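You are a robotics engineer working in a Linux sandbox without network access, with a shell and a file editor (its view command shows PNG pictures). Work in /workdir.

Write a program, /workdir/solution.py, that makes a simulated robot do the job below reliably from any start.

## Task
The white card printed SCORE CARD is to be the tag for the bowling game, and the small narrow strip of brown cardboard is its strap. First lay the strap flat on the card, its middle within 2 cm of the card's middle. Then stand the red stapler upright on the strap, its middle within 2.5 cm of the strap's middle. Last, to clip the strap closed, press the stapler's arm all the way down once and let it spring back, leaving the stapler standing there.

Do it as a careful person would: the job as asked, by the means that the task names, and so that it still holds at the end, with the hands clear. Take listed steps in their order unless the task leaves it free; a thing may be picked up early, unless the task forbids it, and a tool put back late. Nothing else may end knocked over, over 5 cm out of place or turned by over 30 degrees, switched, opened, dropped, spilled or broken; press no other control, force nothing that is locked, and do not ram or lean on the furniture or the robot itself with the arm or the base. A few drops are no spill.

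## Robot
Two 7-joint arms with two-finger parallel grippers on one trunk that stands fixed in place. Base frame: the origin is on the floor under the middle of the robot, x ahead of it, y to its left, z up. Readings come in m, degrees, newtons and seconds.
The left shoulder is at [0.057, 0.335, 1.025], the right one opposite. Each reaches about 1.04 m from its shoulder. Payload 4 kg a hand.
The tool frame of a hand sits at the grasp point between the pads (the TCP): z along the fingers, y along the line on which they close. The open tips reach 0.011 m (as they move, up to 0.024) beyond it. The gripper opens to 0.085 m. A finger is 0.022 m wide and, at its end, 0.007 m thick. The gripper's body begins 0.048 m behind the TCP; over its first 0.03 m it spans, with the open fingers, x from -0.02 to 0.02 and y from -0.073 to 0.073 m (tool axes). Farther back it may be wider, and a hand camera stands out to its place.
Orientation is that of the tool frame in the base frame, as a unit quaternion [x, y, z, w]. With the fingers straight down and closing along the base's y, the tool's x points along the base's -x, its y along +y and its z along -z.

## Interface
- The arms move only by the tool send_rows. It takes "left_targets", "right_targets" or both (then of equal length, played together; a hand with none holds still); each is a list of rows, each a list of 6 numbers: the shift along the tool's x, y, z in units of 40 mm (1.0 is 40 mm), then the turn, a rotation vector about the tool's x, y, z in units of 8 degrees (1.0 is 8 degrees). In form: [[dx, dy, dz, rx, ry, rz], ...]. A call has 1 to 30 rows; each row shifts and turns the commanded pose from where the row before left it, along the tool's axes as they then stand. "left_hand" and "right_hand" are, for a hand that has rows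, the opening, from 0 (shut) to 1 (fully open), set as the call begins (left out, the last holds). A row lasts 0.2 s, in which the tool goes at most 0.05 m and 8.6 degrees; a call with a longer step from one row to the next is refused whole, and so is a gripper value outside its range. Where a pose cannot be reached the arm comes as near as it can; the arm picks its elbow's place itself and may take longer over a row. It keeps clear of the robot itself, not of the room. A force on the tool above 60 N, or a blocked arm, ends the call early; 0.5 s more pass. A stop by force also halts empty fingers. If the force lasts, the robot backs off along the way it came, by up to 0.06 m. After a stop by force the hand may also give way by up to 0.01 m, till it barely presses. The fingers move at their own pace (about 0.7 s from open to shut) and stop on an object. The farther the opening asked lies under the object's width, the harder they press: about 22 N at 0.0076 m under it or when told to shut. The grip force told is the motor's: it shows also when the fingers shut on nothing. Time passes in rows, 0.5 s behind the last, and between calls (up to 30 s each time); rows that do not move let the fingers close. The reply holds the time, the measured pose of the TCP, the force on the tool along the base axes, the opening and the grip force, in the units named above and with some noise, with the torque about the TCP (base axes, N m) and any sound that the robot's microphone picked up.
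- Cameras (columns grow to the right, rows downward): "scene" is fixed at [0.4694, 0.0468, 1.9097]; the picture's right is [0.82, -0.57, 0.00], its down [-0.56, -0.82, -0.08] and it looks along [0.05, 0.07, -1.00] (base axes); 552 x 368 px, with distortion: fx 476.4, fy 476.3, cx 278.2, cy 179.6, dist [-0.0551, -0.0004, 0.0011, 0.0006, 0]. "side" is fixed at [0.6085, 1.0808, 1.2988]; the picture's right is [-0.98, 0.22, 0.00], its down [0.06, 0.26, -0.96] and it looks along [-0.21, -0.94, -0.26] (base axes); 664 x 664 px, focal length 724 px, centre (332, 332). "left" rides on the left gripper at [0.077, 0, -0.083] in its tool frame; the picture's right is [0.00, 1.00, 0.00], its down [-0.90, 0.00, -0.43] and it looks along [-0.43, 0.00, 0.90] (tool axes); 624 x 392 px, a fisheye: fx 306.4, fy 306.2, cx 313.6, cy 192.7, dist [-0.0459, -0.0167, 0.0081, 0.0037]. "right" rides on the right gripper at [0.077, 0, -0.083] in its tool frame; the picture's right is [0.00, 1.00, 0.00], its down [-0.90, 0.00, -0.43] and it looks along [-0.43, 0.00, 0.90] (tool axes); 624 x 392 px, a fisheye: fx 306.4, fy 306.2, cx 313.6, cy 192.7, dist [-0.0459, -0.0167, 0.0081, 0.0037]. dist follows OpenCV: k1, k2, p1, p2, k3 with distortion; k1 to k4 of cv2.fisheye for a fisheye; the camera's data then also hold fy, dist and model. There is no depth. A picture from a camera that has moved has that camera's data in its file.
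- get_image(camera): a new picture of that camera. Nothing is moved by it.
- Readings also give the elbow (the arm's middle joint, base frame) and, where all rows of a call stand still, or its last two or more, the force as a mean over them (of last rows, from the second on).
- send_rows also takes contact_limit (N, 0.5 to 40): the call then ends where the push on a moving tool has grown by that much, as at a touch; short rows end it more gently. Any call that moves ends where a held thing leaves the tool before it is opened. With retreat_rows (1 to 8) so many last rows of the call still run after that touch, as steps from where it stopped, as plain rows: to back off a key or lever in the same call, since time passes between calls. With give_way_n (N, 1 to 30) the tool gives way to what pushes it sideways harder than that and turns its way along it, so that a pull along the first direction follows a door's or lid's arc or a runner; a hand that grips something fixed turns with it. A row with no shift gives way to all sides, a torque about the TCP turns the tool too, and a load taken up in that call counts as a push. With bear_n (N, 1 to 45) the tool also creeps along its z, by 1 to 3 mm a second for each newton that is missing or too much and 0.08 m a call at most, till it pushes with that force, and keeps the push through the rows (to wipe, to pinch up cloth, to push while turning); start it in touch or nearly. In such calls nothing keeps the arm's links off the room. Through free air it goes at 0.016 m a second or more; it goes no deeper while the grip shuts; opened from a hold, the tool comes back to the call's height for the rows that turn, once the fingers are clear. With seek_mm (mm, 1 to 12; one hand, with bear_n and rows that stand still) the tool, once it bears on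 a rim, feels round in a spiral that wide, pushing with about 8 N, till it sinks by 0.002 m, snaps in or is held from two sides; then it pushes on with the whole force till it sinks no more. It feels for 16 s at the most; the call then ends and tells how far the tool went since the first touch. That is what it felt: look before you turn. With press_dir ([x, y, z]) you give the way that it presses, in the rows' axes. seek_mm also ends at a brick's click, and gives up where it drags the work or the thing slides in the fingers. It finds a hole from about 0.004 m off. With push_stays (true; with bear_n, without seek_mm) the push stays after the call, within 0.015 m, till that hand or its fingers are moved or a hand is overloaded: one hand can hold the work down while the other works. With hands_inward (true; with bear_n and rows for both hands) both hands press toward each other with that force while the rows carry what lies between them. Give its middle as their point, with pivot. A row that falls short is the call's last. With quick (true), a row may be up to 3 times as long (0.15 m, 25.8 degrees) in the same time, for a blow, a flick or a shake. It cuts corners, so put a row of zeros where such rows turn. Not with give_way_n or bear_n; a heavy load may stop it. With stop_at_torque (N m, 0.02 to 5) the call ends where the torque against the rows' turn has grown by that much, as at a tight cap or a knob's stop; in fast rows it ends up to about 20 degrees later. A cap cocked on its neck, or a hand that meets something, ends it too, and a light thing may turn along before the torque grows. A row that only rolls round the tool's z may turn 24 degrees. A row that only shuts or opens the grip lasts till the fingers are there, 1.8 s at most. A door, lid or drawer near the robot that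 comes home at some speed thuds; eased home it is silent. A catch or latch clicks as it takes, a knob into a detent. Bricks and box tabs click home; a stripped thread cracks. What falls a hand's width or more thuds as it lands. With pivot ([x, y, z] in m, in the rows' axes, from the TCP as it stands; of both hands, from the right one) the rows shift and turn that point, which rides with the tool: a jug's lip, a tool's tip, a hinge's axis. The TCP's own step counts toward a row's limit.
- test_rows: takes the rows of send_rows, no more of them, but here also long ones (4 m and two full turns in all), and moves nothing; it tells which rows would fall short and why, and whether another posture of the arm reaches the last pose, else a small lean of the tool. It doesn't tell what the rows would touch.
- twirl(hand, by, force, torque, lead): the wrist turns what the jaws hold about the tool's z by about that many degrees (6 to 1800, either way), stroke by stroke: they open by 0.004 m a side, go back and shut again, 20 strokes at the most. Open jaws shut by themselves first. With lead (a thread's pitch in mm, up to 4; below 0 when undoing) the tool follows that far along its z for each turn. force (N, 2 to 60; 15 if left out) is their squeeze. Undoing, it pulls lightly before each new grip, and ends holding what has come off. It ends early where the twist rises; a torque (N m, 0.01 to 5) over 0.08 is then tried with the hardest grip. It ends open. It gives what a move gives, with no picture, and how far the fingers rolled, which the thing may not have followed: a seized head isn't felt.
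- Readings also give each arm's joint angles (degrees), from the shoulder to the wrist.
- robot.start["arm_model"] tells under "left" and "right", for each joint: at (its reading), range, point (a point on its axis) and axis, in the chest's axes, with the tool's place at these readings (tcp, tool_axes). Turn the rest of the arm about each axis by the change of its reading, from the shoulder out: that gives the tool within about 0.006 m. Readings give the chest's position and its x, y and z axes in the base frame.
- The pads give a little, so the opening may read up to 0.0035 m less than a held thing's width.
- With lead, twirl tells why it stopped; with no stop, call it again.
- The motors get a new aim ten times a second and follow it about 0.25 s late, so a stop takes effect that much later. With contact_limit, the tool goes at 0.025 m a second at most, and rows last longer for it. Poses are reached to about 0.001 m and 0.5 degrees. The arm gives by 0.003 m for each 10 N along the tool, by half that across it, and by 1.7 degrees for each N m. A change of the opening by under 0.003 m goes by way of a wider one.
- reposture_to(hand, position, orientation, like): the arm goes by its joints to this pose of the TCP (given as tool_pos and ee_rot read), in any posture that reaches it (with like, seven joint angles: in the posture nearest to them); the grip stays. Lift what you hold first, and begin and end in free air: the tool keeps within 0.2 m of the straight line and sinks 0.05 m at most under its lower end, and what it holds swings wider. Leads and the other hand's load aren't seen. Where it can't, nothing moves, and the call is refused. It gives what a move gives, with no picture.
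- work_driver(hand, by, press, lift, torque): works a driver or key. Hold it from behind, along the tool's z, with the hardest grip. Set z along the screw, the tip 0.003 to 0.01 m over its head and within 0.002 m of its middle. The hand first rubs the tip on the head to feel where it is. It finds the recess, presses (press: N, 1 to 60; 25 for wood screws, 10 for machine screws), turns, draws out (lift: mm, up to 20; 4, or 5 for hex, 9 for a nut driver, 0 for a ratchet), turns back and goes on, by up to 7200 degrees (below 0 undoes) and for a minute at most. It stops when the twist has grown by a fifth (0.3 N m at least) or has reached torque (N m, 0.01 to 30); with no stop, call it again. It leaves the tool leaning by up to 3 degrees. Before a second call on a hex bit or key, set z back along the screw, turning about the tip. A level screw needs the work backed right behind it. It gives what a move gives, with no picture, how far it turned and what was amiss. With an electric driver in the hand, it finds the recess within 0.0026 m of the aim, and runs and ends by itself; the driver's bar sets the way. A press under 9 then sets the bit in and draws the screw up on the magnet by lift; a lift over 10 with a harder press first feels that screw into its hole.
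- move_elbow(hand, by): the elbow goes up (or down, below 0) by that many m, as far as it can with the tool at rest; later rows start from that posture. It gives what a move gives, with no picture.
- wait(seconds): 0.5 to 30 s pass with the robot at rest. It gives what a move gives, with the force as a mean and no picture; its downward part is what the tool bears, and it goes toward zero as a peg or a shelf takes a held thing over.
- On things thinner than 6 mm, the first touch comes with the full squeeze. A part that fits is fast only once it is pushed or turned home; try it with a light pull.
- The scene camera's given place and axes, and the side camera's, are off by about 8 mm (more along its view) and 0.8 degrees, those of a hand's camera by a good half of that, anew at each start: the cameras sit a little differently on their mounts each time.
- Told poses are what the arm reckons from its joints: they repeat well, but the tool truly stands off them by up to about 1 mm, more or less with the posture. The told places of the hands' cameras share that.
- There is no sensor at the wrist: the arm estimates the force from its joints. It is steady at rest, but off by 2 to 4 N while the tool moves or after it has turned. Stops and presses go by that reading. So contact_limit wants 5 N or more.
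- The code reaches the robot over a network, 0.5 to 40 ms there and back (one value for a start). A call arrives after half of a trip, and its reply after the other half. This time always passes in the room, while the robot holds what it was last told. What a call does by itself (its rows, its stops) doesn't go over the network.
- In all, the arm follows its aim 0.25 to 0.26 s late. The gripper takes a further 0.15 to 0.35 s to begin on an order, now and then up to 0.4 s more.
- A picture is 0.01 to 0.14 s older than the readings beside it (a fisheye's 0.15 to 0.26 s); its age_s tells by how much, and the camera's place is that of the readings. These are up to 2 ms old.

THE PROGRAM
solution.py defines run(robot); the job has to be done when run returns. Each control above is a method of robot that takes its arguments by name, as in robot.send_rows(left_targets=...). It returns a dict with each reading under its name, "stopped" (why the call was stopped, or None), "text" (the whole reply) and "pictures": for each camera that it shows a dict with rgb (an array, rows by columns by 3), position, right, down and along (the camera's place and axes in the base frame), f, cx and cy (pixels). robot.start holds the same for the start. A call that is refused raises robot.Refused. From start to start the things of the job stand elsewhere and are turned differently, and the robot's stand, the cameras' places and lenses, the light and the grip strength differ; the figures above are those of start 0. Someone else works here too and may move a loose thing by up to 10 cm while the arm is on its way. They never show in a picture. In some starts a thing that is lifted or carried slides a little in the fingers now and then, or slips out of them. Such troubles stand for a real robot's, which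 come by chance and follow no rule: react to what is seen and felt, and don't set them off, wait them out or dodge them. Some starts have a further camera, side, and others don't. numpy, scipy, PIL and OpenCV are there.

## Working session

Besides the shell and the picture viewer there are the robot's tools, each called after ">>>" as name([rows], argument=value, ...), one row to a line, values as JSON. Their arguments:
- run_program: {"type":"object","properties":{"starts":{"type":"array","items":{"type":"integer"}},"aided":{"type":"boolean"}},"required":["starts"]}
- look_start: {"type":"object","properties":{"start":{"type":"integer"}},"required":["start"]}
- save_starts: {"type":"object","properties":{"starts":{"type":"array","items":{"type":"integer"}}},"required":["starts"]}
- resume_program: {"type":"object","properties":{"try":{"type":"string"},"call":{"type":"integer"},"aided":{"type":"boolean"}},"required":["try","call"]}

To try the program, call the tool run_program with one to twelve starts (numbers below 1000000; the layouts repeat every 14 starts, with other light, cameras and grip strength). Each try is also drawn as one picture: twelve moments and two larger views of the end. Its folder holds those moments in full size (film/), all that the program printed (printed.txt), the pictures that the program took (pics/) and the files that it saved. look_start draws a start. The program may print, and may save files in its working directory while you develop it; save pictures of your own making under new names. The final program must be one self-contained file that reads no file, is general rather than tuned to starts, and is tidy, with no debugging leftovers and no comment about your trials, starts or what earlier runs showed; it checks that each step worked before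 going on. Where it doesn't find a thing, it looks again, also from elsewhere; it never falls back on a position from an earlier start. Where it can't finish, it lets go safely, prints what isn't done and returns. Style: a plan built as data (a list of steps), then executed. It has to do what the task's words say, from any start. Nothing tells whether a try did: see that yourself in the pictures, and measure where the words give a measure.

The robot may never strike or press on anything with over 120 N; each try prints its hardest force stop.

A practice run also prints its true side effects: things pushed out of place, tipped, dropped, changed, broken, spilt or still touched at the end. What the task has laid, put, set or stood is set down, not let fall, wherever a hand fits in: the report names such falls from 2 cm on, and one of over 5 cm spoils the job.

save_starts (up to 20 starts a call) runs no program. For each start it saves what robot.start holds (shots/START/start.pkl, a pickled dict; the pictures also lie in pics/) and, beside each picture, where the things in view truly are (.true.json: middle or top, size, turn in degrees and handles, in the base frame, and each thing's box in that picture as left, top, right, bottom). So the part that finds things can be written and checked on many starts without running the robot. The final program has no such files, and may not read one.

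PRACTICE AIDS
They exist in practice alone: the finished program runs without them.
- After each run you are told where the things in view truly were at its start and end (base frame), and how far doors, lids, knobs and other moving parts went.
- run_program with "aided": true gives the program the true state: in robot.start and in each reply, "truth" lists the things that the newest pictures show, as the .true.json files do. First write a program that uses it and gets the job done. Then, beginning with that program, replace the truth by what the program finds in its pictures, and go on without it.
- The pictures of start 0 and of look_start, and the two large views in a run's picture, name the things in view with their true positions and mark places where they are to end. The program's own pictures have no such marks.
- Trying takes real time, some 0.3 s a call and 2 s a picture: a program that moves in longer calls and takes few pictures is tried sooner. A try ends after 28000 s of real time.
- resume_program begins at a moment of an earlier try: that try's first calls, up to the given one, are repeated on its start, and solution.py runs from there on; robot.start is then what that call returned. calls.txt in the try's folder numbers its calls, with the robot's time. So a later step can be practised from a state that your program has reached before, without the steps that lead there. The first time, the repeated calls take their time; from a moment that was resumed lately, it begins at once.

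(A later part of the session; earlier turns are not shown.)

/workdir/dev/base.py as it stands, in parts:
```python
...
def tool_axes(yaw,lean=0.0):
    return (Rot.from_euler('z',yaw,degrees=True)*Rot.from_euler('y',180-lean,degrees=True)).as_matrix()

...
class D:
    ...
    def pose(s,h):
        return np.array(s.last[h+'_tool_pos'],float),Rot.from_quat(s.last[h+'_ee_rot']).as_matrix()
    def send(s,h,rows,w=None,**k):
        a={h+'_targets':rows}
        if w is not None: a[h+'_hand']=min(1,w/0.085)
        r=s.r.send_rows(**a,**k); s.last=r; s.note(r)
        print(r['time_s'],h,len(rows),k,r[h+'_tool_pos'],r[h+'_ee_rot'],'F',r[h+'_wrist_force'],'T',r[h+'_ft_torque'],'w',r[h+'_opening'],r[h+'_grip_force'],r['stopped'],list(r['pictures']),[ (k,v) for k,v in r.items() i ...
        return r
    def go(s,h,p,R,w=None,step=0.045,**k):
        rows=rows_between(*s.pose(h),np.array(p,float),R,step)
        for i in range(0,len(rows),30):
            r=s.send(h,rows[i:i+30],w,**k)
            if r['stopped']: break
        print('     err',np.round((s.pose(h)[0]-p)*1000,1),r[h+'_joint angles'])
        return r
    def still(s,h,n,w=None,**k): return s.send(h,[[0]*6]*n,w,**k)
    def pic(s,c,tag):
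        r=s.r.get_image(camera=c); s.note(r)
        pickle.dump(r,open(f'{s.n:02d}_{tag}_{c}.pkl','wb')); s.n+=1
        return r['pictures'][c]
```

View /workdir/runs/002_start0/film.png

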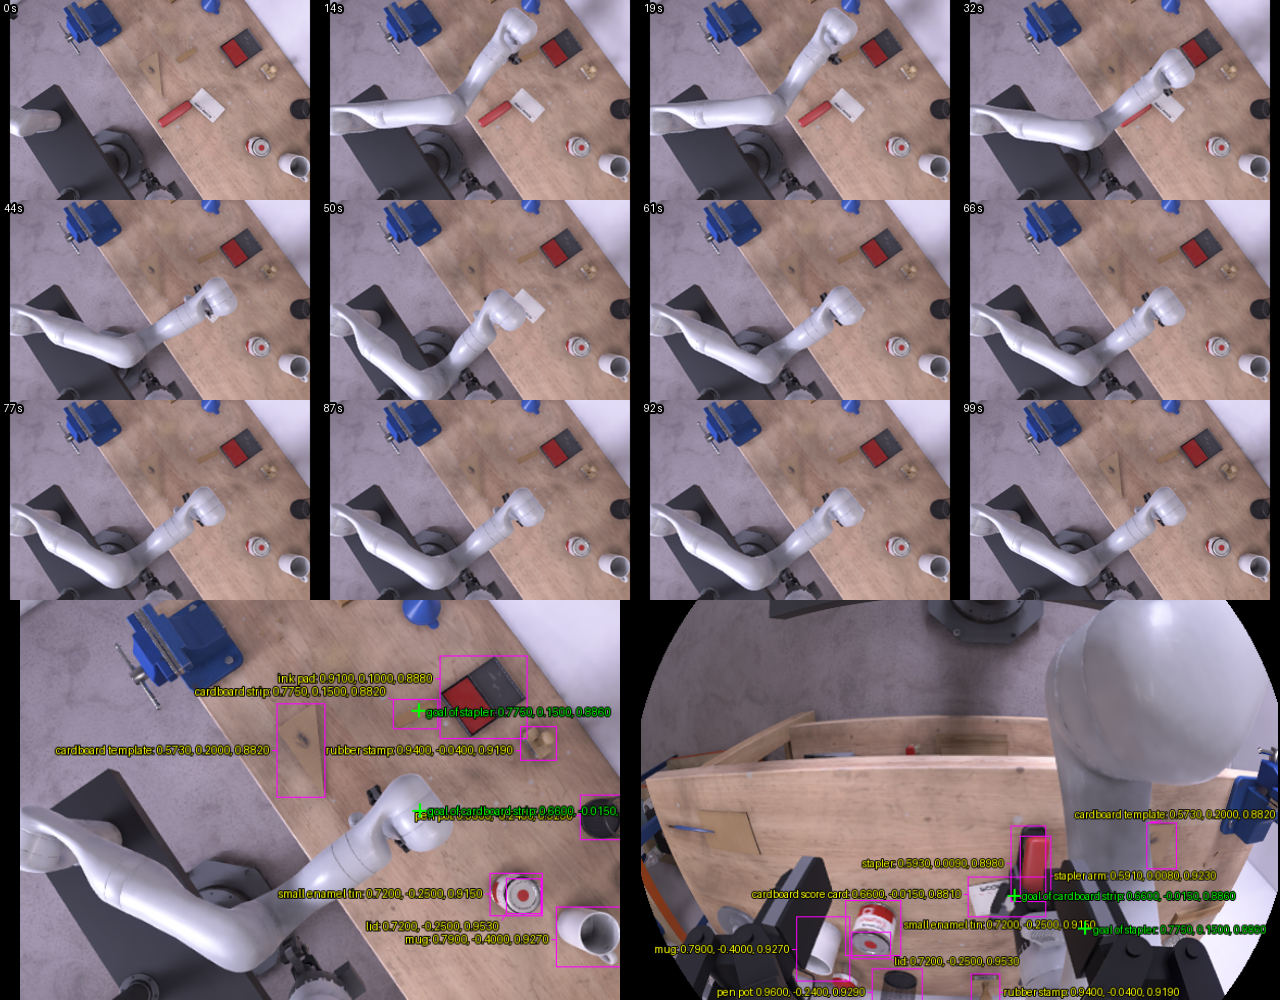

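```bash
cd /workdir; python3 - <<'E'
s=open('dev/base.py').read()
s=s.replace("Rot.from_euler('y',180-lean,degrees=True)).as_matrix()","Rot.from_euler('y',-lean,degrees=True)).as_matrix()@np.diag([1.,-1,-1])")
s=s.replace("r['stopped'],list(r['pictures']),[ (k,v) for k,v in r.items() if k not in s.r.start and k!='truth'])","(r['stopped'] or '')[:60],[ (k,v) for k,v in r.items() if k not in s.r.start and k!='truth' and 'mean' not in k and 'allow' not in k])")
s=s.replace("r[h+'_ee_rot'],'F'","'F'")
s+='''
    def post(s,h,p,yaw,lean):
        sg=1 if h=='left' else -1
        R=tool_axes(yaw,lean); w=np.array(p)-0.31*R[:,2]
        az=np.degrees(np.arctan2(w[1]-sg*0.335,w[0]-0.057))
        r=s.r.reposture_to(hand=h,position=[float(x) for x in p],orientation=[float(x) for x in Rot.from_matrix(R).as_quat()],like=[float(-sg*az),15,0,75,0,80,0])
        s.last=r; print(r['time_s'],'post',h,r[h+'_tool_pos'],r[h+'_joint angles'],r['stopped'])
'''
open('dev/base.py','w').write(s)
E
cat > dev/e1.py <<'E'
def run(robot):
    d=D(robot)
    T=d.truth; Z=0.88
    d.post('left',[0.42,0.40,1.15],0,15)
    d.post('right',[0.42,-0.40,1.15],0,15)
    d.pic('scene','s')
    def get(n): return np.array(T[n]['centre']),(T[n]['yaw']+90)%180-90
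    sp,sy=get('cardboard strip'); cp,_=get('cardboard score card')
    h='left'; L=20
    R=tool_axes(0,25)
    d.go(h,[0.5,0.2,1.12],R); d.pic(h,'high')
    d.go(h,[sp[0]-0.07,sp[1],1.05],R); d.pic(h,'high'); sp,sy=get('cardboard strip')
    d.go(h,[sp[0]-0.03,sp[1],0.97],R); d.pic(h,'mid'); sp,sy=get('cardboard strip')
    R=tool_axes(sy,L); o=-0.024*R[:,2]
    d.go(h,np.array([sp[0],sp[1],Z+0.02])+o,R,w=0.036); d.still(h,2);d.pic(h,'low')
    r=d.go(h,np.array([sp[0],sp[1],Z-0.005])+o,R,step=0.0015,contact_limit=6)
    r=d.still(h,3)
    d.still(h,1,w=0.0); d.still(h,3); d.pic(h,'grip'); d.pic('side','grip')
    p,_=d.pose(h); zg=p[2]
    d.go(h,p+[0,0,0.04],R,step=0.01); d.pic(h,'lift'); d.pic('side','lift'); print(T['cardboard strip'])
    R=tool_axes(0,L); o=-0.024*R[:,2]*[1,1,0]
    d.go(h,np.array([cp[0],cp[1],zg+0.04])+o,R,step=0.03); d.pic(h,'over');cp,_=get('cardboard score card')
    d.go(h,np.array([cp[0],cp[1],zg+0.015])+o,R,step=0.03)
    d.go(h,np.array([cp[0],cp[1],zg-0.003])+o,R,step=0.0015,contact_limit=6)
    d.still(h,1,w=0.04)
    d.go(h,[cp[0],cp[1],1.0],R); d.still(h,1,w=0.085); d.pic(h,'placed'); print(T['cardboard strip'])
    tp,ty=get('stapler')
    d.go(h,[tp[0]-0.05,tp[1],1.05],R); d.pic(h,'stap');tp,ty=get('stapler')
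    R=tool_axes(ty,10)
    d.go(h,[tp[0],tp[1],0.99],R,w=0.055); d.pic(h,'stap');tp,ty=get('stapler')
    d.go(h,[tp[0],tp[1],0.99],R)
    d.go(h,[tp[0]-0.004,tp[1],0.907],R,step=0.015)
    d.still(h,3)
    d.still(h,1,w=0.0); d.still(h,3); d.pic(h,'grip'); d.pic('side','grip')
    d.go(h,[tp[0],tp[1],0.94],R,step=0.005);d.still(h,3); d.pic('side','lift'); print(T['stapler'],T['stapler arm'])
    cp,sy=get('cardboard strip');R=tool_axes(sy,10)
    d.go(h,[cp[0]-0.012,cp[1]+0.07,0.94],R,step=0.02); d.pic(h,'beside')
    d.go(h,[cp[0]-0.012,cp[1],0.94],R,step=0.02); d.pic(h,'over')
    d.go(h,[cp[0]-0.012,cp[1],0.903],R,step=0.0015,contact_limit=6)
    d.still(h,3)
    d.still(h,1,w=0.055)
    d.go(h,[cp[0]-0.012,cp[1],1.0],R,step=0.02); d.pic(h,'placed'); d.pic('side','placed');print(T['stapler'],T['stapler arm'])
    hp=np.array(T['stapler arm']['handles'][0])
    d.go(h,hp+[0,0,0.024+0.015],R,w=0)
    d.still(h,4); d.pic(h,'prepress')
    d.go(h,hp+[0,0,0.024+0.004],R,step=0.003)
    for i in range(20):
        r=d.send(h,[[*map(float,R.T@[0,0,-0.002/0.04]),0,0,0]]+[[0]*6]*3)
        d.pic('side','press'); print('   ARM',T['stapler arm']['now'],T['stapler']['centre'],T['stapler']['tilt'])
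        if abs(r[h+'_wrist_force'][2])>42: break
    d.go(h,hp+[0,0,0.06],R,step=0.005)
    d.go(h,hp+[-0.05,0,0.12],R)
E
cat dev/base.py dev/e1.py > solution.py
```

```text
(no output)
```

>>> run_program(starts=[0], aided=true)

```text
start 0: the program ran to its end; ended at 101 s after 99 calls; force stops 0; side effects: none; picture: runs/003_start0/film.png
truly, at the start (base frame, m): cardboard strip middle [0.709, 0.205, 0.882], turned 180.0 degrees; cardboard score card middle [0.658, -0.01, 0.882], turned 102.0 degrees; stapler middle [0.532, 0.036, 0.896], turned 180.0 degrees; stapler arm middle [0.531, 0.036, 0.921], turned to -0.0 degrees (shut 0.0, open 9.0); vice screw bar middle [0.36, 0.52, 0.926], turned to -0.0 degrees (shut 0.0, open 200.0); vice jaw middle [0.435, 0.52, 0.95], slid to -0.0 (shut 0.0, open 0.08)
truly, at the end (base frame, m): cardboard strip middle [0.656, -0.01, 0.885], turned -179.0 degrees; cardboard score card middle [0.656, -0.01, 0.881], turned 103.0 degrees; stapler middle [0.645, -0.01, 0.902], turned -180.0 degrees; stapler arm middle [0.644, -0.011, 0.927], turned to -0.0 degrees (shut 0.0, open 9.0); lid middle [0.72, -0.25, 0.953], turned -90.0 degrees; small enamel tin middle [0.72, -0.25, 0.915], turned -90.0 degrees; cardboard template middle [0.573, 0.2, 0.882], turned -90.0 degrees; ink pad middle [0.91, 0.1, 0.888], turned -90.0 degrees; cardboard sign middle [0.55, -0.55, 0.882], turned -90.0 degrees; rubber stamp middle [0.94, -0.04, 0.919], turned -90.0 degrees; pen pot middle [0.96, -0.24, 0.929], turned -90.0 degrees; mug middle [0.79, -0.4, 0.927], turned -90.0 degrees; art brush middle [0.55, -0.7, 0.886], turned -90.0 degrees
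truly, parts that move: stapler arm turns from 0 (shut) to 9 (open) degrees: -0 at the start, -0 to 9 on the way, -0 at the end; vice screw bar turns from 0 (shut) to 200 (open) degrees: -0 at the start, -0 to -0 on the way, -0 at the end; vice jaw slides from 0 (shut) to 80 (open) mm: -0 at the start, -0 to -0 on the way, -0 at the end; left workbench drawer slides from 0 (shut) to 385 (open) mm: 0 at the start, 0 to 0 on the way, 0 at the end; timer dial turns from 0 (shut) to 355 (open) degrees: 0 at the start, 0 to 0 on the way, 0 at the end
[0.647, -0.011, 0.902] 0
76.5 left 4 {} [0.6888, -0.0115, 0.9615] F [2.2, -0.7, 3.1] T [0.16, 0.2, 0.1] w 0.0 12.3  []
   ARM 5.3 [0.646, -0.011, 0.902] 0
77.8 left 4 {} [0.6889, -0.0112, 0.9595] F [1.7, -1.3, 3.4] T [0.16, 0.17, 0.17] w 0.0 11.4  []
   ARM 6.5 [0.646, -0.011, 0.902] 0
79.1 left 4 {} [0.6889, -0.0114, 0.9584] F [1.0, -0.9, 4.0] T [0.09, 0.08, 0.11] w 0.0 11.8  []
   ARM 7.4 [0.645, -0.011, 0.902] 0
80.4 left 4 {} [0.6888, -0.0115, 0.9573] F [1.0, -0.6, 3.9] T [0.16, 0.18, 0.18] w 0.0 11.7  []
   ARM 8.1 [0.645, -0.011, 0.902] 0
81.7 left 4 {} [0.6893, -0.0114, 0.9556] F [0.5, -0.6, 4.9] T [0.15, 0.17, 0.09] w 0.0 11.7  [('heard', 'thud')]
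   ARM 9.0 [0.645, -0.011, 0.902] 0
83.0 left 4 {} [0.6893, -0.0116, 0.9556] F [0.5, 0.2, 7.6] T [0.11, 0.26, 0.12] w 0.0 12.3  []
   ARM 9.0 [0.645, -0.011, 0.902] 0
84.4 left 4 {} [0.6893, -0.0118, 0.9555] F [0.3, 0.1, 8.7] T [0.12, 0.23, 0.12] w 0.0 11.5  []
   ARM 9.0 [0.645, -0.011, 0.902] 0
85.7 left 4 {} [0.6896, -0.0118, 0.9555] F [-0.8, -0.1, 11.0] T [0.04, 0.25, 0.02] w 0.0 11.9  []
   ARM 9.0 [0.645, -0.011, 0.902] 0
87.0 left 4 {} [0.6895, -0.0118, 0.9555] F [0.6, 0.1, 13.3] T [0.08, 0.24, 0.08] w 0.0 12.0  []
   ARM 9.0 [0.645, -0.011, 0.902] 0
88.3 left 4 {} [0.6896, -0.0118, 0.9554] F [-0.6, 0.2, 16.3] T [0.17, 0.19, 0.06] w 0.0 11.9  []
   ARM 9.0 [0.646, -0.011, 0.902] 0
89.7 left 4 {} [0.6898, -0.0119, 0.9554] F [-0.7, 0.2, 17.4] T [0.13, 0.23, 0.02] w 0.0 12.1  []
   ARM 9.0 [0.646, -0.011, 0.902] 0
91.0 left 4 {} [0.6897, -0.0119, 0.9554] F [-2.1, 0.8, 20.5] T [0.14, 0.21, 0.03] w 0.0 12.5  []
   ARM 9.0 [0.646, -0.011, 0.902] 0
92.3 left 4 {} [0.6899, -0.0121, 0.9554] F [-1.8, 0.6, 21.4] T [0.1, 0.22, 0.07] w 0.0 11.9  []
   ARM 9.0 [0.646, -0.011, 0.902] 0
93.7 left 4 {} [0.6906, -0.0124, 0.9553] F [-1.2, 0.8, 25.0] T [0.01, 0.13, 0.07] w 0.0 12.1  []
   ARM 9.0 [0.647, -0.012, 0.902] 0
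95.0 left 4 {} [0.6907, -0.0125, 0.9553] F [-1.5, 0.5, 26.0] T [0.02, 0.17, 0.04] w 0.0 12.4  []
   ARM 9.0 [0.647, -0.012, 0.902] 0
96.3 left 4 {} [0.6909, -0.0126, 0.9553] F [-1.9, 0.9, 28.1] T [0.0, 0.18, 0.01] w 0.0 12.0  []
   ARM 9.0 [0.647, -0.012, 0.902] 0
98.9 left 10 {} [0.6888, -0.0104, 0.9755] F [0.8, -0.3, -1.1] T [0.09, 0.02, -0.13] w 0.0 17.9  []
     err [ -0.2   0.6 -26.5] [27.4, 61.2, -19.9, 20.6, 23.1, 92.3, -33.4]
100.7 left 3 {} [0.6383, -0.0116, 1.0616] F [0.6, 0.3, -0.9] T [0.04, -0.04, -0.05] w 0.0 18.6  []
     err [-0.7 -0.6 -0.4] [28.5, 50.6, -20.0, 27.5, 21.9, 95.3, -36.9]
```

```bash
cd /workdir; cat runs/003_start0/printed.txt | cut -c1-200 | head -82
cat > mont.py <<'E'
import sys,pickle,cv2,numpy as np,os
out,cols=sys.argv[1],int(sys.argv[2]); ims=[]
for f in sys.argv[3:]:
    if f.endswith('.pkl'):
        r=pickle.load(open(f,'rb')); im=list(r['pictures'].values())[0]['rgb'][:,:,::-1].copy()
    else: im=cv2.imread(f)
    if ims and im.shape!=ims[0].shape: im=cv2.resize(im,ims[0].shape[1::-1])
    cv2.putText(im,'/'.join(f.split('/')[-2:]),(3,14),0,0.5,(0,255,0),1); ims.append(im)
while len(ims)%cols: ims.append(ims[0]*0)
cv2.imwrite(out,np.vstack([np.hstack(ims[i:i+cols]) for i in range(0,len(ims),cols)]))
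E
python3 mont.py pics/m.png 3 runs/003_start0/*left.pkl; ls runs/003_start0/pics | head
```

```text
8.0 post left [0.4196, 0.4002, 1.1505] [-26.8, -3.4, -11.2, 92.5, -5.0, 76.3, 16.1] None
15.1 post right [0.4196, -0.3998, 1.1499] [-17.0, -3.5, -2.5, 92.8, -3.9, 76.2, 14.9] None
17.3 left 5 {} [0.4996, 0.2005, 1.1185] F [-1.4, 1.6, -2.2] T [-0.27, -0.33, -0.03] w 0.0852 0.1  []
     err [-0.4  0.5 -1.5] [-6.1, 5.0, -31.5, 94.0, 15.1, 59.9, -29.7]
19.4 left 4 {} [0.6393, 0.2035, 1.0511] F [-1.0, 2.4, -3.8] T [-0.26, -0.28, -0.18] w 0.0852 0.1  []
     err [ 0.3 -1.5  1.1] [-3.5, 25.5, -29.5, 81.7, 26.0, 54.0, -32.5]
20.5 left 3 {} [0.6786, 0.2055, 0.9692] F [-2.2, 1.2, -2.5] T [-0.19, -0.43, 0.02] w 0.0852 0.0  []
     err [-0.4  0.5 -0.8] [-0.7, 34.0, -24.9, 83.1, 30.6, 44.8, -35.5]
22.7 left 2 {} [0.7011, 0.2046, 0.9225] F [-1.1, 1.4, -3.1] T [-0.06, -0.22, -0.05] w 0.0364 0.0  []
     err [ 0.3 -0.4 -0.1] [-1.3, 42.3, -26.5, 75.7, 30.6, 48.9, -33.1]
23.6 left 2 {} [0.701, 0.2046, 0.9224] F [-1.2, 1.5, -2.7] T [-0.1, -0.25, 0.01] w 0.0364 0.0  []
27.1 left 17 {'contact_limit': 6} [0.7009, 0.2051, 0.9057] F [-0.6, -1.2, 1.7] T [0.18, 0.08, 0.12] w 0.0364 0.0 stopped in row 15 (left hand): the force on the tool changed [('stopped in row 15 (left
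     err [0.1 0.1 8.1] [-0.6, 43.2, -25.2, 77.2, 31.5, 46.5, -34.2]
28.2 left 3 {} [0.701, 0.205, 0.9057] F [-0.6, -0.9, 1.0] T [0.09, 0.04, 0.11] w 0.0364 0.1  []
29.3 left 1 {} [0.7011, 0.2047, 0.9067] F [0.2, -0.9, 2.1] T [0.09, 0.07, -0.13] w 0.024 21.5  []
30.4 left 3 {} [0.7011, 0.2048, 0.9067] F [0.5, -0.8, 2.3] T [0.07, 0.07, -0.11] w 0.024 22.1  []
32.0 left 5 {} [0.7007, 0.2044, 0.9456] F [0.8, 0.1, -1.9] T [-0.08, 0.14, -0.09] w 0.024 21.9  []
     err [-0.4 -0.4 -1.1] [-0.9, 40.8, -26.4, 73.8, 29.4, 51.8, -31.9]
{'name': 'cardboard strip', 'centre': [0.709, 0.204, 0.921], 'size': [0.09, 0.024, 0.003], 'yaw': -180.0, 'tilt': 1, 'foot_top_z': [0.919, 0.922]}
34.5 left 8 {} [0.6506, -0.0101, 0.9471] F [0.1, -0.1, -0.9] T [0.0, 0.09, 0.02] w 0.024 21.7  []
     err [ 0.8 -0.1  0.4] [24.5, 45.9, -22.6, 62.3, 32.3, 61.2, -51.3]
35.3 left 1 {} [0.6503, -0.0098, 0.9218] F [1.2, -0.2, -0.6] T [0.04, 0.24, -0.08] w 0.024 21.6  []
     err [0.5 0.2 0.1] [25.0, 46.9, -21.4, 65.1, 33.4, 57.7, -53.1]
38.5 left 13 {'contact_limit': 6} [0.6497, -0.0101, 0.9099] F [0.6, -0.5, 0.3] T [-0.06, 0.08, 0.08] w 0.024 22.0 stopped in row 13 (left hand): the force on the tool changed [('stopped in row 13 (lef
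     err [-0.1 -0.1  6.2] [25.2, 47.5, -20.8, 66.1, 33.6, 56.1, -53.7]
39.8 left 1 {} [0.6497, -0.0101, 0.9099] F [0.7, -0.2, 0.5] T [-0.06, 0.03, 0.2] w 0.04 0.1  []
41.1 left 3 {} [0.6581, -0.0096, 0.9992] F [-1.4, -0.7, -0.7] T [0.06, -0.21, 0.15] w 0.04 0.0  []
     err [ 0.1  0.4 -0.8] [25.1, 45.0, -22.4, 53.9, 29.8, 69.4, -46.6]
42.4 left 1 {} [0.6585, -0.0094, 1.0001] F [-1.1, 0.8, -0.3] T [-0.2, -0.15, -0.06] w 0.0848 0.0  []
{'name': 'cardboard strip', 'centre': [0.657, -0.01, 0.885], 'size': [0.09, 0.024, 0.003], 'yaw': -180.0, 'tilt': 0, 'foot_top_z': [0.883, 0.886]}
44.1 left 5 {} [0.4815, 0.0355, 1.0493] F [-0.9, -0.4, 0.8] T [0.0, -0.1, 0.11] w 0.0848 0.1  []
     err [-0.5 -0.5 -0.7] [24.2, 20.0, -26.2, 87.2, 26.4, 63.1, -57.8]
45.0 left 2 {} [0.5318, 0.0357, 0.9908] F [0.5, -0.9, 0.7] T [0.09, 0.02, 0.1] w 0.0548 0.1  []
     err [-0.2 -0.3  0.8] [20.4, 32.8, -25.6, 76.2, 22.2, 67.6, -48.8]
45.7 left 1 {} [0.5315, 0.0363, 0.9884] F [0.1, 0.0, -0.3] T [0.05, -0.04, 0.24] w 0.0548 0.0  []
     err [-0.5  0.3 -1.6] [19.9, 32.6, -25.8, 77.1, 21.9, 66.4, -48.7]
47.4 left 6 {} [0.5289, 0.0366, 0.9075] F [0.1, 0.0, 1.2] T [0.01, -0.08, 0.12] w 0.0548 0.1  []
     err [0.9 0.6 0.5] [20.5, 37.0, -24.3, 85.2, 25.4, 55.1, -53.4]
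48.5 left 3 {} [0.5289, 0.0366, 0.908] F [-0.1, -0.2, 1.2] T [0.08, -0.04, 0.05] w 0.0548 0.1  []
49.8 left 1 {} [0.5289, 0.0362, 0.9084] F [-0.3, -0.2, 1.5] T [0.01, 0.0, 0.06] w 0.0376 22.2  []
50.9 left 3 {} [0.5289, 0.0362, 0.9084] F [-0.3, 0.0, 1.6] T [0.03, -0.01, 0.07] w 0.0376 21.9  []
52.9 left 7 {} [0.5317, 0.0363, 0.9399] F [-0.2, -0.7, -3.0] T [0.02, -0.09, -0.1] w 0.0376 21.8  []
     err [-0.3  0.3 -0.1] [20.5, 35.2, -24.8, 82.0, 24.3, 59.8, -51.3]
54.0 left 3 {} [0.5319, 0.0365, 0.9397] F [-1.0, -0.3, -3.2] T [-0.1, -0.17, -0.06] w 0.0376 21.6  []
{'name': 'stapler', 'centre': [0.535, 0.036, 0.928], 'size': [0.15, 0.038, 0.032], 'yaw': 179.0, 'tilt': 1, 'foot_top_z': [0.911, 0.944]} {'name': 'stapler arm', 'centre': [0.534, 0.036, 0.953], 'hand
55.8 left 6 {} [0.6457, 0.0601, 0.9397] F [0.0, 0.0, -2.2] T [-0.13, -0.04, -0.01] w 0.0376 21.6  []
     err [ 0.7  0.1 -0.3] [16.4, 46.5, -23.2, 60.0, 23.4, 68.9, -39.0]
57.1 left 4 {} [0.6444, -0.0097, 0.9394] F [-0.4, 0.5, -2.0] T [-0.13, -0.12, 0.05] w 0.0376 21.6  []
     err [-0.6  0.3 -0.6] [24.2, 51.3, -23.0, 50.2, 25.3, 73.7, -43.2]
62.1 left 25 {'contact_limit': 6} [0.6453, -0.0099, 0.9144] F [0.6, -0.9, -1.6] T [0.13, 0.09, 0.06] w 0.0376 21.7 stopped in row 23 (left hand): the force on the tool changed [('stopped in row 23 (le
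     err [ 0.3  0.1 11.4] [23.7, 52.4, -22.7, 52.6, 25.2, 70.3, -43.6]
63.2 left 3 {} [0.6455, -0.01, 0.9146] F [0.8, -0.9, -2.6] T [0.1, 0.1, 0.09] w 0.0376 22.0  []
64.3 left 1 {} [0.6456, -0.0098, 0.9147] F [0.6, 0.4, 1.1] T [-0.09, 0.02, 0.02] w 0.0548 0.0  []
65.8 left 5 {} [0.6443, -0.0103, 0.9989] F [0.8, -0.9, -0.9] T [0.12, 0.11, 0.07] w 0.0548 0.1  []
     err [-0.7 -0.3 -1.1] [25.5, 50.4, -22.4, 40.4, 23.3, 83.7, -40.2]
{'name': 'stapler', 'centre': [0.649, -0.01, 0.902], 'size': [0.15, 0.038, 0.032], 'yaw': 180.0, 'tilt': 0, 'foot_top_z': [0.886, 0.918]} {'name': 'stapler arm', 'centre': [0.647, -0.01, 0.927], 'hand
67.2 left 2 {} [0.6895, -0.0111, 0.9815] F [0.2, -1.6, -0.3] T [0.2, -0.03, -0.04] w 0.0 17.9  []
     err [ 0.5 -0.1  0.5] [26.6, 59.1, -21.0, 24.6, 23.9, 89.3, -34.6]
68.5 left 4 {} [0.6896, -0.0111, 0.9815] F [0.1, -1.8, -0.5] T [0.28, -0.04, -0.05] w 0.0 18.3  []
69.8 left 4 {} [0.6889, -0.0111, 0.9704] F [2.2, -1.4, -0.5] T [0.25, 0.25, 0.13] w 0.0 17.9  []
     err [-0.1 -0.1  0.4] [26.0, 58.8, -21.1, 27.4, 23.5, 87.0, -35.7]
71.2 left 4 {} [0.6888, -0.0114, 0.9691] F [2.3, -1.5, 1.2] T [0.25, 0.08, 0.16] w 0.0 17.6  []
   ARM 0.8 [0.648, -0.011, 0.902] 0
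72.5 left 4 {} [0.6888, -0.0113, 0.9668] F [1.8, -0.9, 1.9] T [0.09, 0.14, 0.04] w 0.0 18.2  []
   ARM 2.2 [0.648, -0.011, 0.902] 0
73.8 left 4 {} [0.6888, -0.0112, 0.9652] F [2.1, -1.2, 2.2] T [0.13, 0.27, 0.16] w 0.0 18.4  []
   ARM 3.3 [0.647, -0.011, 0.902] 0
75.1 left 4 {} [0.6888, -0.0113, 0.9637] F [2.1, -1.1, 2.5] T [0.22, 0.13, 0.21] w 0.0 12.0  []
   ARM 4.2 [0.647, -0.011, 0.902] 0
76.5 left 4 {} [0.6888, -0.0115, 0.9615] F [2.2, -0.7, 3.1] T [0.16, 0.2, 0.1] w 0.0 12.3  []
   ARM 5.3 [0.646, -0.011, 0.902] 0
77.8 left 4 {} [0.6889, -0.0112, 0.9595] F [1.7, -1.3, 3.4] T [0.16, 0.17, 0.17] w 0.0 11.4  []
   ARM 6.5 [0.646, -0.011, 0.902] 0
79.1 left 4 {} [0.6889, -0.0114, 0.9584] F [1.0, -0.9, 4.0] T [0.09, 0.08, 0.11] w 0.0 11.8  []
   ARM 7.4 [0.645, -0.011, 0.902] 0
80.4 left 4 {} [0.6888, -0.0115, 0.9573] F [1.0, -0.6, 3.9] T [0.16, 0.18, 0.18] w 0.0 11.7  []
   ARM 8.1 [0.645, -0.011, 0.902] 0
81.7 left 4 {} [0.6893, -0.0114, 0.9556] F [0.5, -0.6, 4.9] T [0.15, 0.17, 0.09] w 0.0 11.7  [('heard', 'thud')]
   ARM 9.0 [0.645, -0.011, 0.902] 0
83.0 left 4 {} [0.6893, -0.0116, 0.9556] F [0.5, 0.2, 7.6] T [0.11, 0.26, 0.12] w 0.0 12.3  []
   ARM 9.0 [0.645, -0.011, 0.902] 0
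84.4 left 4 {} [0.6893, -0.0118, 0.9555] F [0.3, 0.1, 8.7] T [0.12, 0.23, 0.12] w 0.0 11.5  []
000_left.json
000_left.png
000_right.json
000_right.png
000_scene.json
000_scene.png
000_side.json
000_side.png
005_scene.json
005_scene.png
```

View /workdir/pics/m.png

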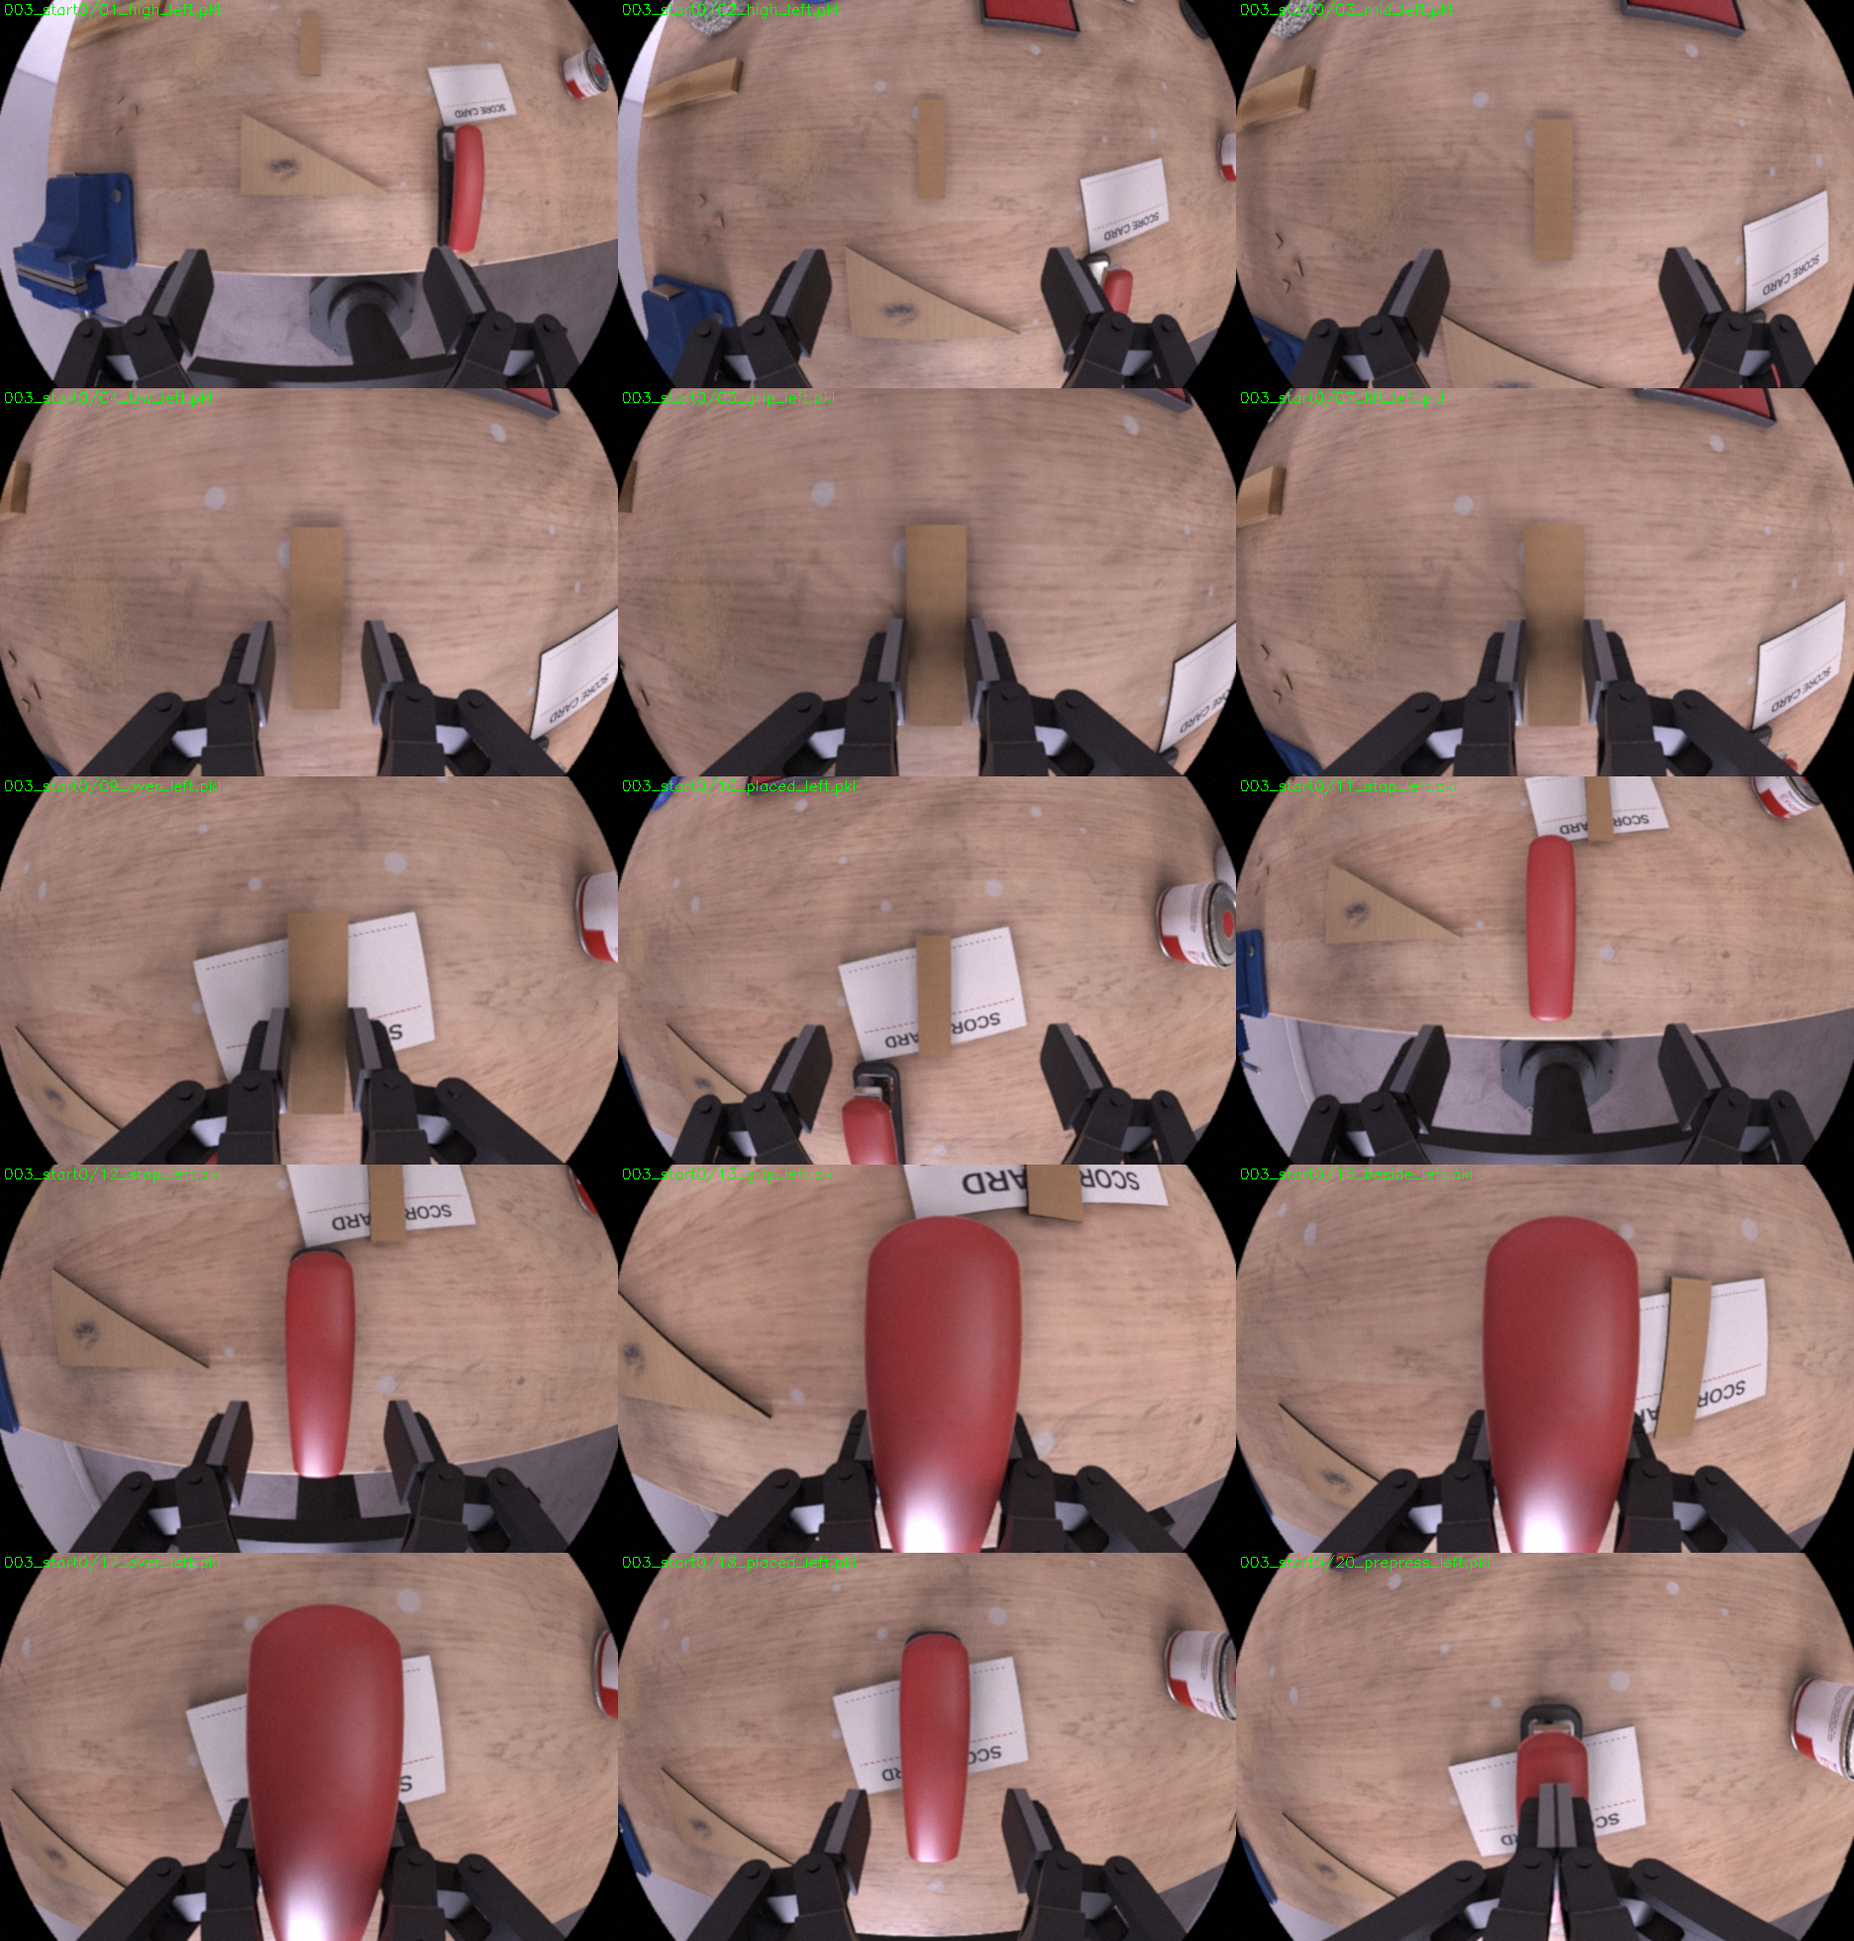

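>>> save_starts(starts=[20,21,22,23,24,25,26,27,28,29,30,31,32,33,34,35,36,37,38,39])

```text
shots/20: start.pkl, pics/000_scene.true.json, pics/000_right.true.json, pics/000_left.true.json, pics/000_side.true.json
shots/21: start.pkl, pics/000_scene.true.json, pics/000_right.true.json, pics/000_left.true.json, pics/000_side.true.json
shots/22: start.pkl, pics/000_scene.true.json, pics/000_right.true.json, pics/000_left.true.json, pics/000_side.true.json
shots/23: start.pkl, pics/000_scene.true.json, pics/000_right.true.json, pics/000_left.true.json, pics/000_side.true.json
shots/24: start.pkl, pics/000_scene.true.json, pics/000_right.true.json, pics/000_left.true.json, pics/000_side.true.json
shots/25: start.pkl, pics/000_scene.true.json, pics/000_right.true.json, pics/000_left.true.json, pics/000_side.true.json
shots/26: start.pkl, pics/000_scene.true.json, pics/000_right.true.json, pics/000_left.true.json, pics/000_side.true.json
shots/27: start.pkl, pics/000_scene.true.json, pics/000_right.true.json, pics/000_left.true.json, pics/000_side.true.json
shots/28: start.pkl, pics/000_scene.true.json, pics/000_right.true.json, pics/000_left.true.json, pics/000_side.true.json
shots/29: start.pkl, pics/000_scene.true.json, pics/000_right.true.json, pics/000_left.true.json, pics/000_side.true.json
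shots/30: start.pkl, pics/000_scene.true.json, pics/000_right.true.json, pics/000_left.true.json, pics/000_side.true.json
shots/31: start.pkl, pics/000_scene.true.json, pics/000_right.true.json, pics/000_left.true.json, pics/000_side.true.json
shots/32: start.pkl, pics/000_scene.true.json, pics/000_right.true.json, pics/000_left.true.json, pics/000_side.true.json
shots/33: start.pkl, pics/000_scene.true.json, pics/000_right.true.json, pics/000_left.true.json, pics/000_side.true.json
shots/34: start.pkl, pics/000_scene.true.json, pics/000_right.true.json, pics/000_left.true.json, pics/000_side.true.json
shots/35: start.pkl, pics/000_scene.true.json, pics/000_right.true.json, pics/000_left.true.json, pics/000_side.true.json
shots/36: start.pkl, pics/000_scene.true.json, pics/000_right.true.json, pics/000_left.true.json, pics/000_side.true.json
shots/37: start.pkl, pics/000_scene.true.json, pics/000_right.true.json, pics/000_left.true.json, pics/000_side.true.json
shots/38: start.pkl, pics/000_scene.true.json, pics/000_right.true.json, pics/000_left.true.json, pics/000_side.true.json
shots/39: start.pkl, pics/000_scene.true.json, pics/000_right.true.json, pics/000_left.true.json, pics/000_side.true.json
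```

>>> save_starts(starts=[500040,500041,500042,500043,500044,500045,500046,500047,500048,500049,500050,500051,500052,500053,500054,500055,500056,500057,500058,500059])

```text
shots/500040: start.pkl, pics/000_scene.true.json, pics/000_right.true.json, pics/000_left.true.json, pics/000_side.true.json
shots/500041: start.pkl, pics/000_scene.true.json, pics/000_right.true.json, pics/000_left.true.json, pics/000_side.true.json
shots/500042: start.pkl, pics/000_scene.true.json, pics/000_right.true.json, pics/000_left.true.json, pics/000_side.true.json
shots/500043: start.pkl, pics/000_scene.true.json, pics/000_right.true.json, pics/000_left.true.json, pics/000_side.true.json
shots/500044: start.pkl, pics/000_scene.true.json, pics/000_right.true.json, pics/000_left.true.json, pics/000_side.true.json
shots/500045: start.pkl, pics/000_scene.true.json, pics/000_right.true.json, pics/000_left.true.json, pics/000_side.true.json
shots/500046: start.pkl, pics/000_scene.true.json, pics/000_right.true.json, pics/000_left.true.json, pics/000_side.true.json
shots/500047: start.pkl, pics/000_scene.true.json, pics/000_right.true.json, pics/000_left.true.json, pics/000_side.true.json
shots/500048: start.pkl, pics/000_scene.true.json, pics/000_right.true.json, pics/000_left.true.json, pics/000_side.true.json
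shots/500049: start.pkl, pics/000_scene.true.json, pics/000_right.true.json, pics/000_left.true.json, pics/000_side.true.json
shots/500050: start.pkl, pics/000_scene.true.json, pics/000_right.true.json, pics/000_left.true.json, pics/000_side.true.json
shots/500051: start.pkl, pics/000_scene.true.json, pics/000_right.true.json, pics/000_left.true.json, pics/000_side.true.json
shots/500052: start.pkl, pics/000_scene.true.json, pics/000_right.true.json, pics/000_left.true.json, pics/000_side.true.json
shots/500053: start.pkl, pics/000_scene.true.json, pics/000_right.true.json, pics/000_left.true.json, pics/000_side.true.json
shots/500054: start.pkl, pics/000_scene.true.json, pics/000_right.true.json, pics/000_left.true.json, pics/000_side.true.json
shots/500055: start.pkl, pics/000_scene.true.json, pics/000_right.true.json, pics/000_left.true.json, pics/000_side.true.json
shots/500056: start.pkl, pics/000_scene.true.json, pics/000_right.true.json, pics/000_left.true.json, pics/000_side.true.json
shots/500057: start.pkl, pics/000_scene.true.json, pics/000_right.true.json, pics/000_left.true.json, pics/000_side.true.json
shots/500058: start.pkl, pics/000_scene.true.json, pics/000_right.true.json, pics/000_left.true.json, pics/000_side.true.json
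shots/500059: start.pkl, pics/000_scene.true.json, pics/000_right.true.json, pics/000_left.true.json, pics/000_side.true.json
```

```bash
cd /workdir; cat > dev/e2.py <<'E'
def run(robot):
    d=D(robot)
    T=d.truth; Z=0.88
    d.post('left',[0.42,0.40,1.15],0,25)
    d.post('right',[0.42,-0.40,1.15],0,25)
    d.pic('scene','s')
    def get(n): return np.array(T[n]['centre']),(T[n]['yaw']+90)%180-90
    sp,sy=get('cardboard strip'); cp,_=get('cardboard score card'); tp,ty=get('stapler')
    R=tool_axes(0,30)
    h='left'
    for n,p in (('card',cp),('strap',sp)):
        d.go(h,[min(p[0]-0.05,0.7),p[1],1.04],R); d.still(h,1); d.pic(h,n)
    d.go(h,[0.42,0.4,1.15],R)
    h='right'
    for dx,dy,z,l in ((-0.04,0,1.03,30),(-0.04,0.13,1.02,30),(-0.04,-0.13,1.02,30),(-0.15,0,1.0,55),(-0.04,-0.22,1.02,30)):
        d.go(h,[min(tp[0]+dx,0.72),tp[1]+dy,z],tool_axes(0,l)); d.still(h,1); d.pic(h,'stapler')
E
cat dev/base.py dev/e2.py > solution.py
```

```text
(no output)
```

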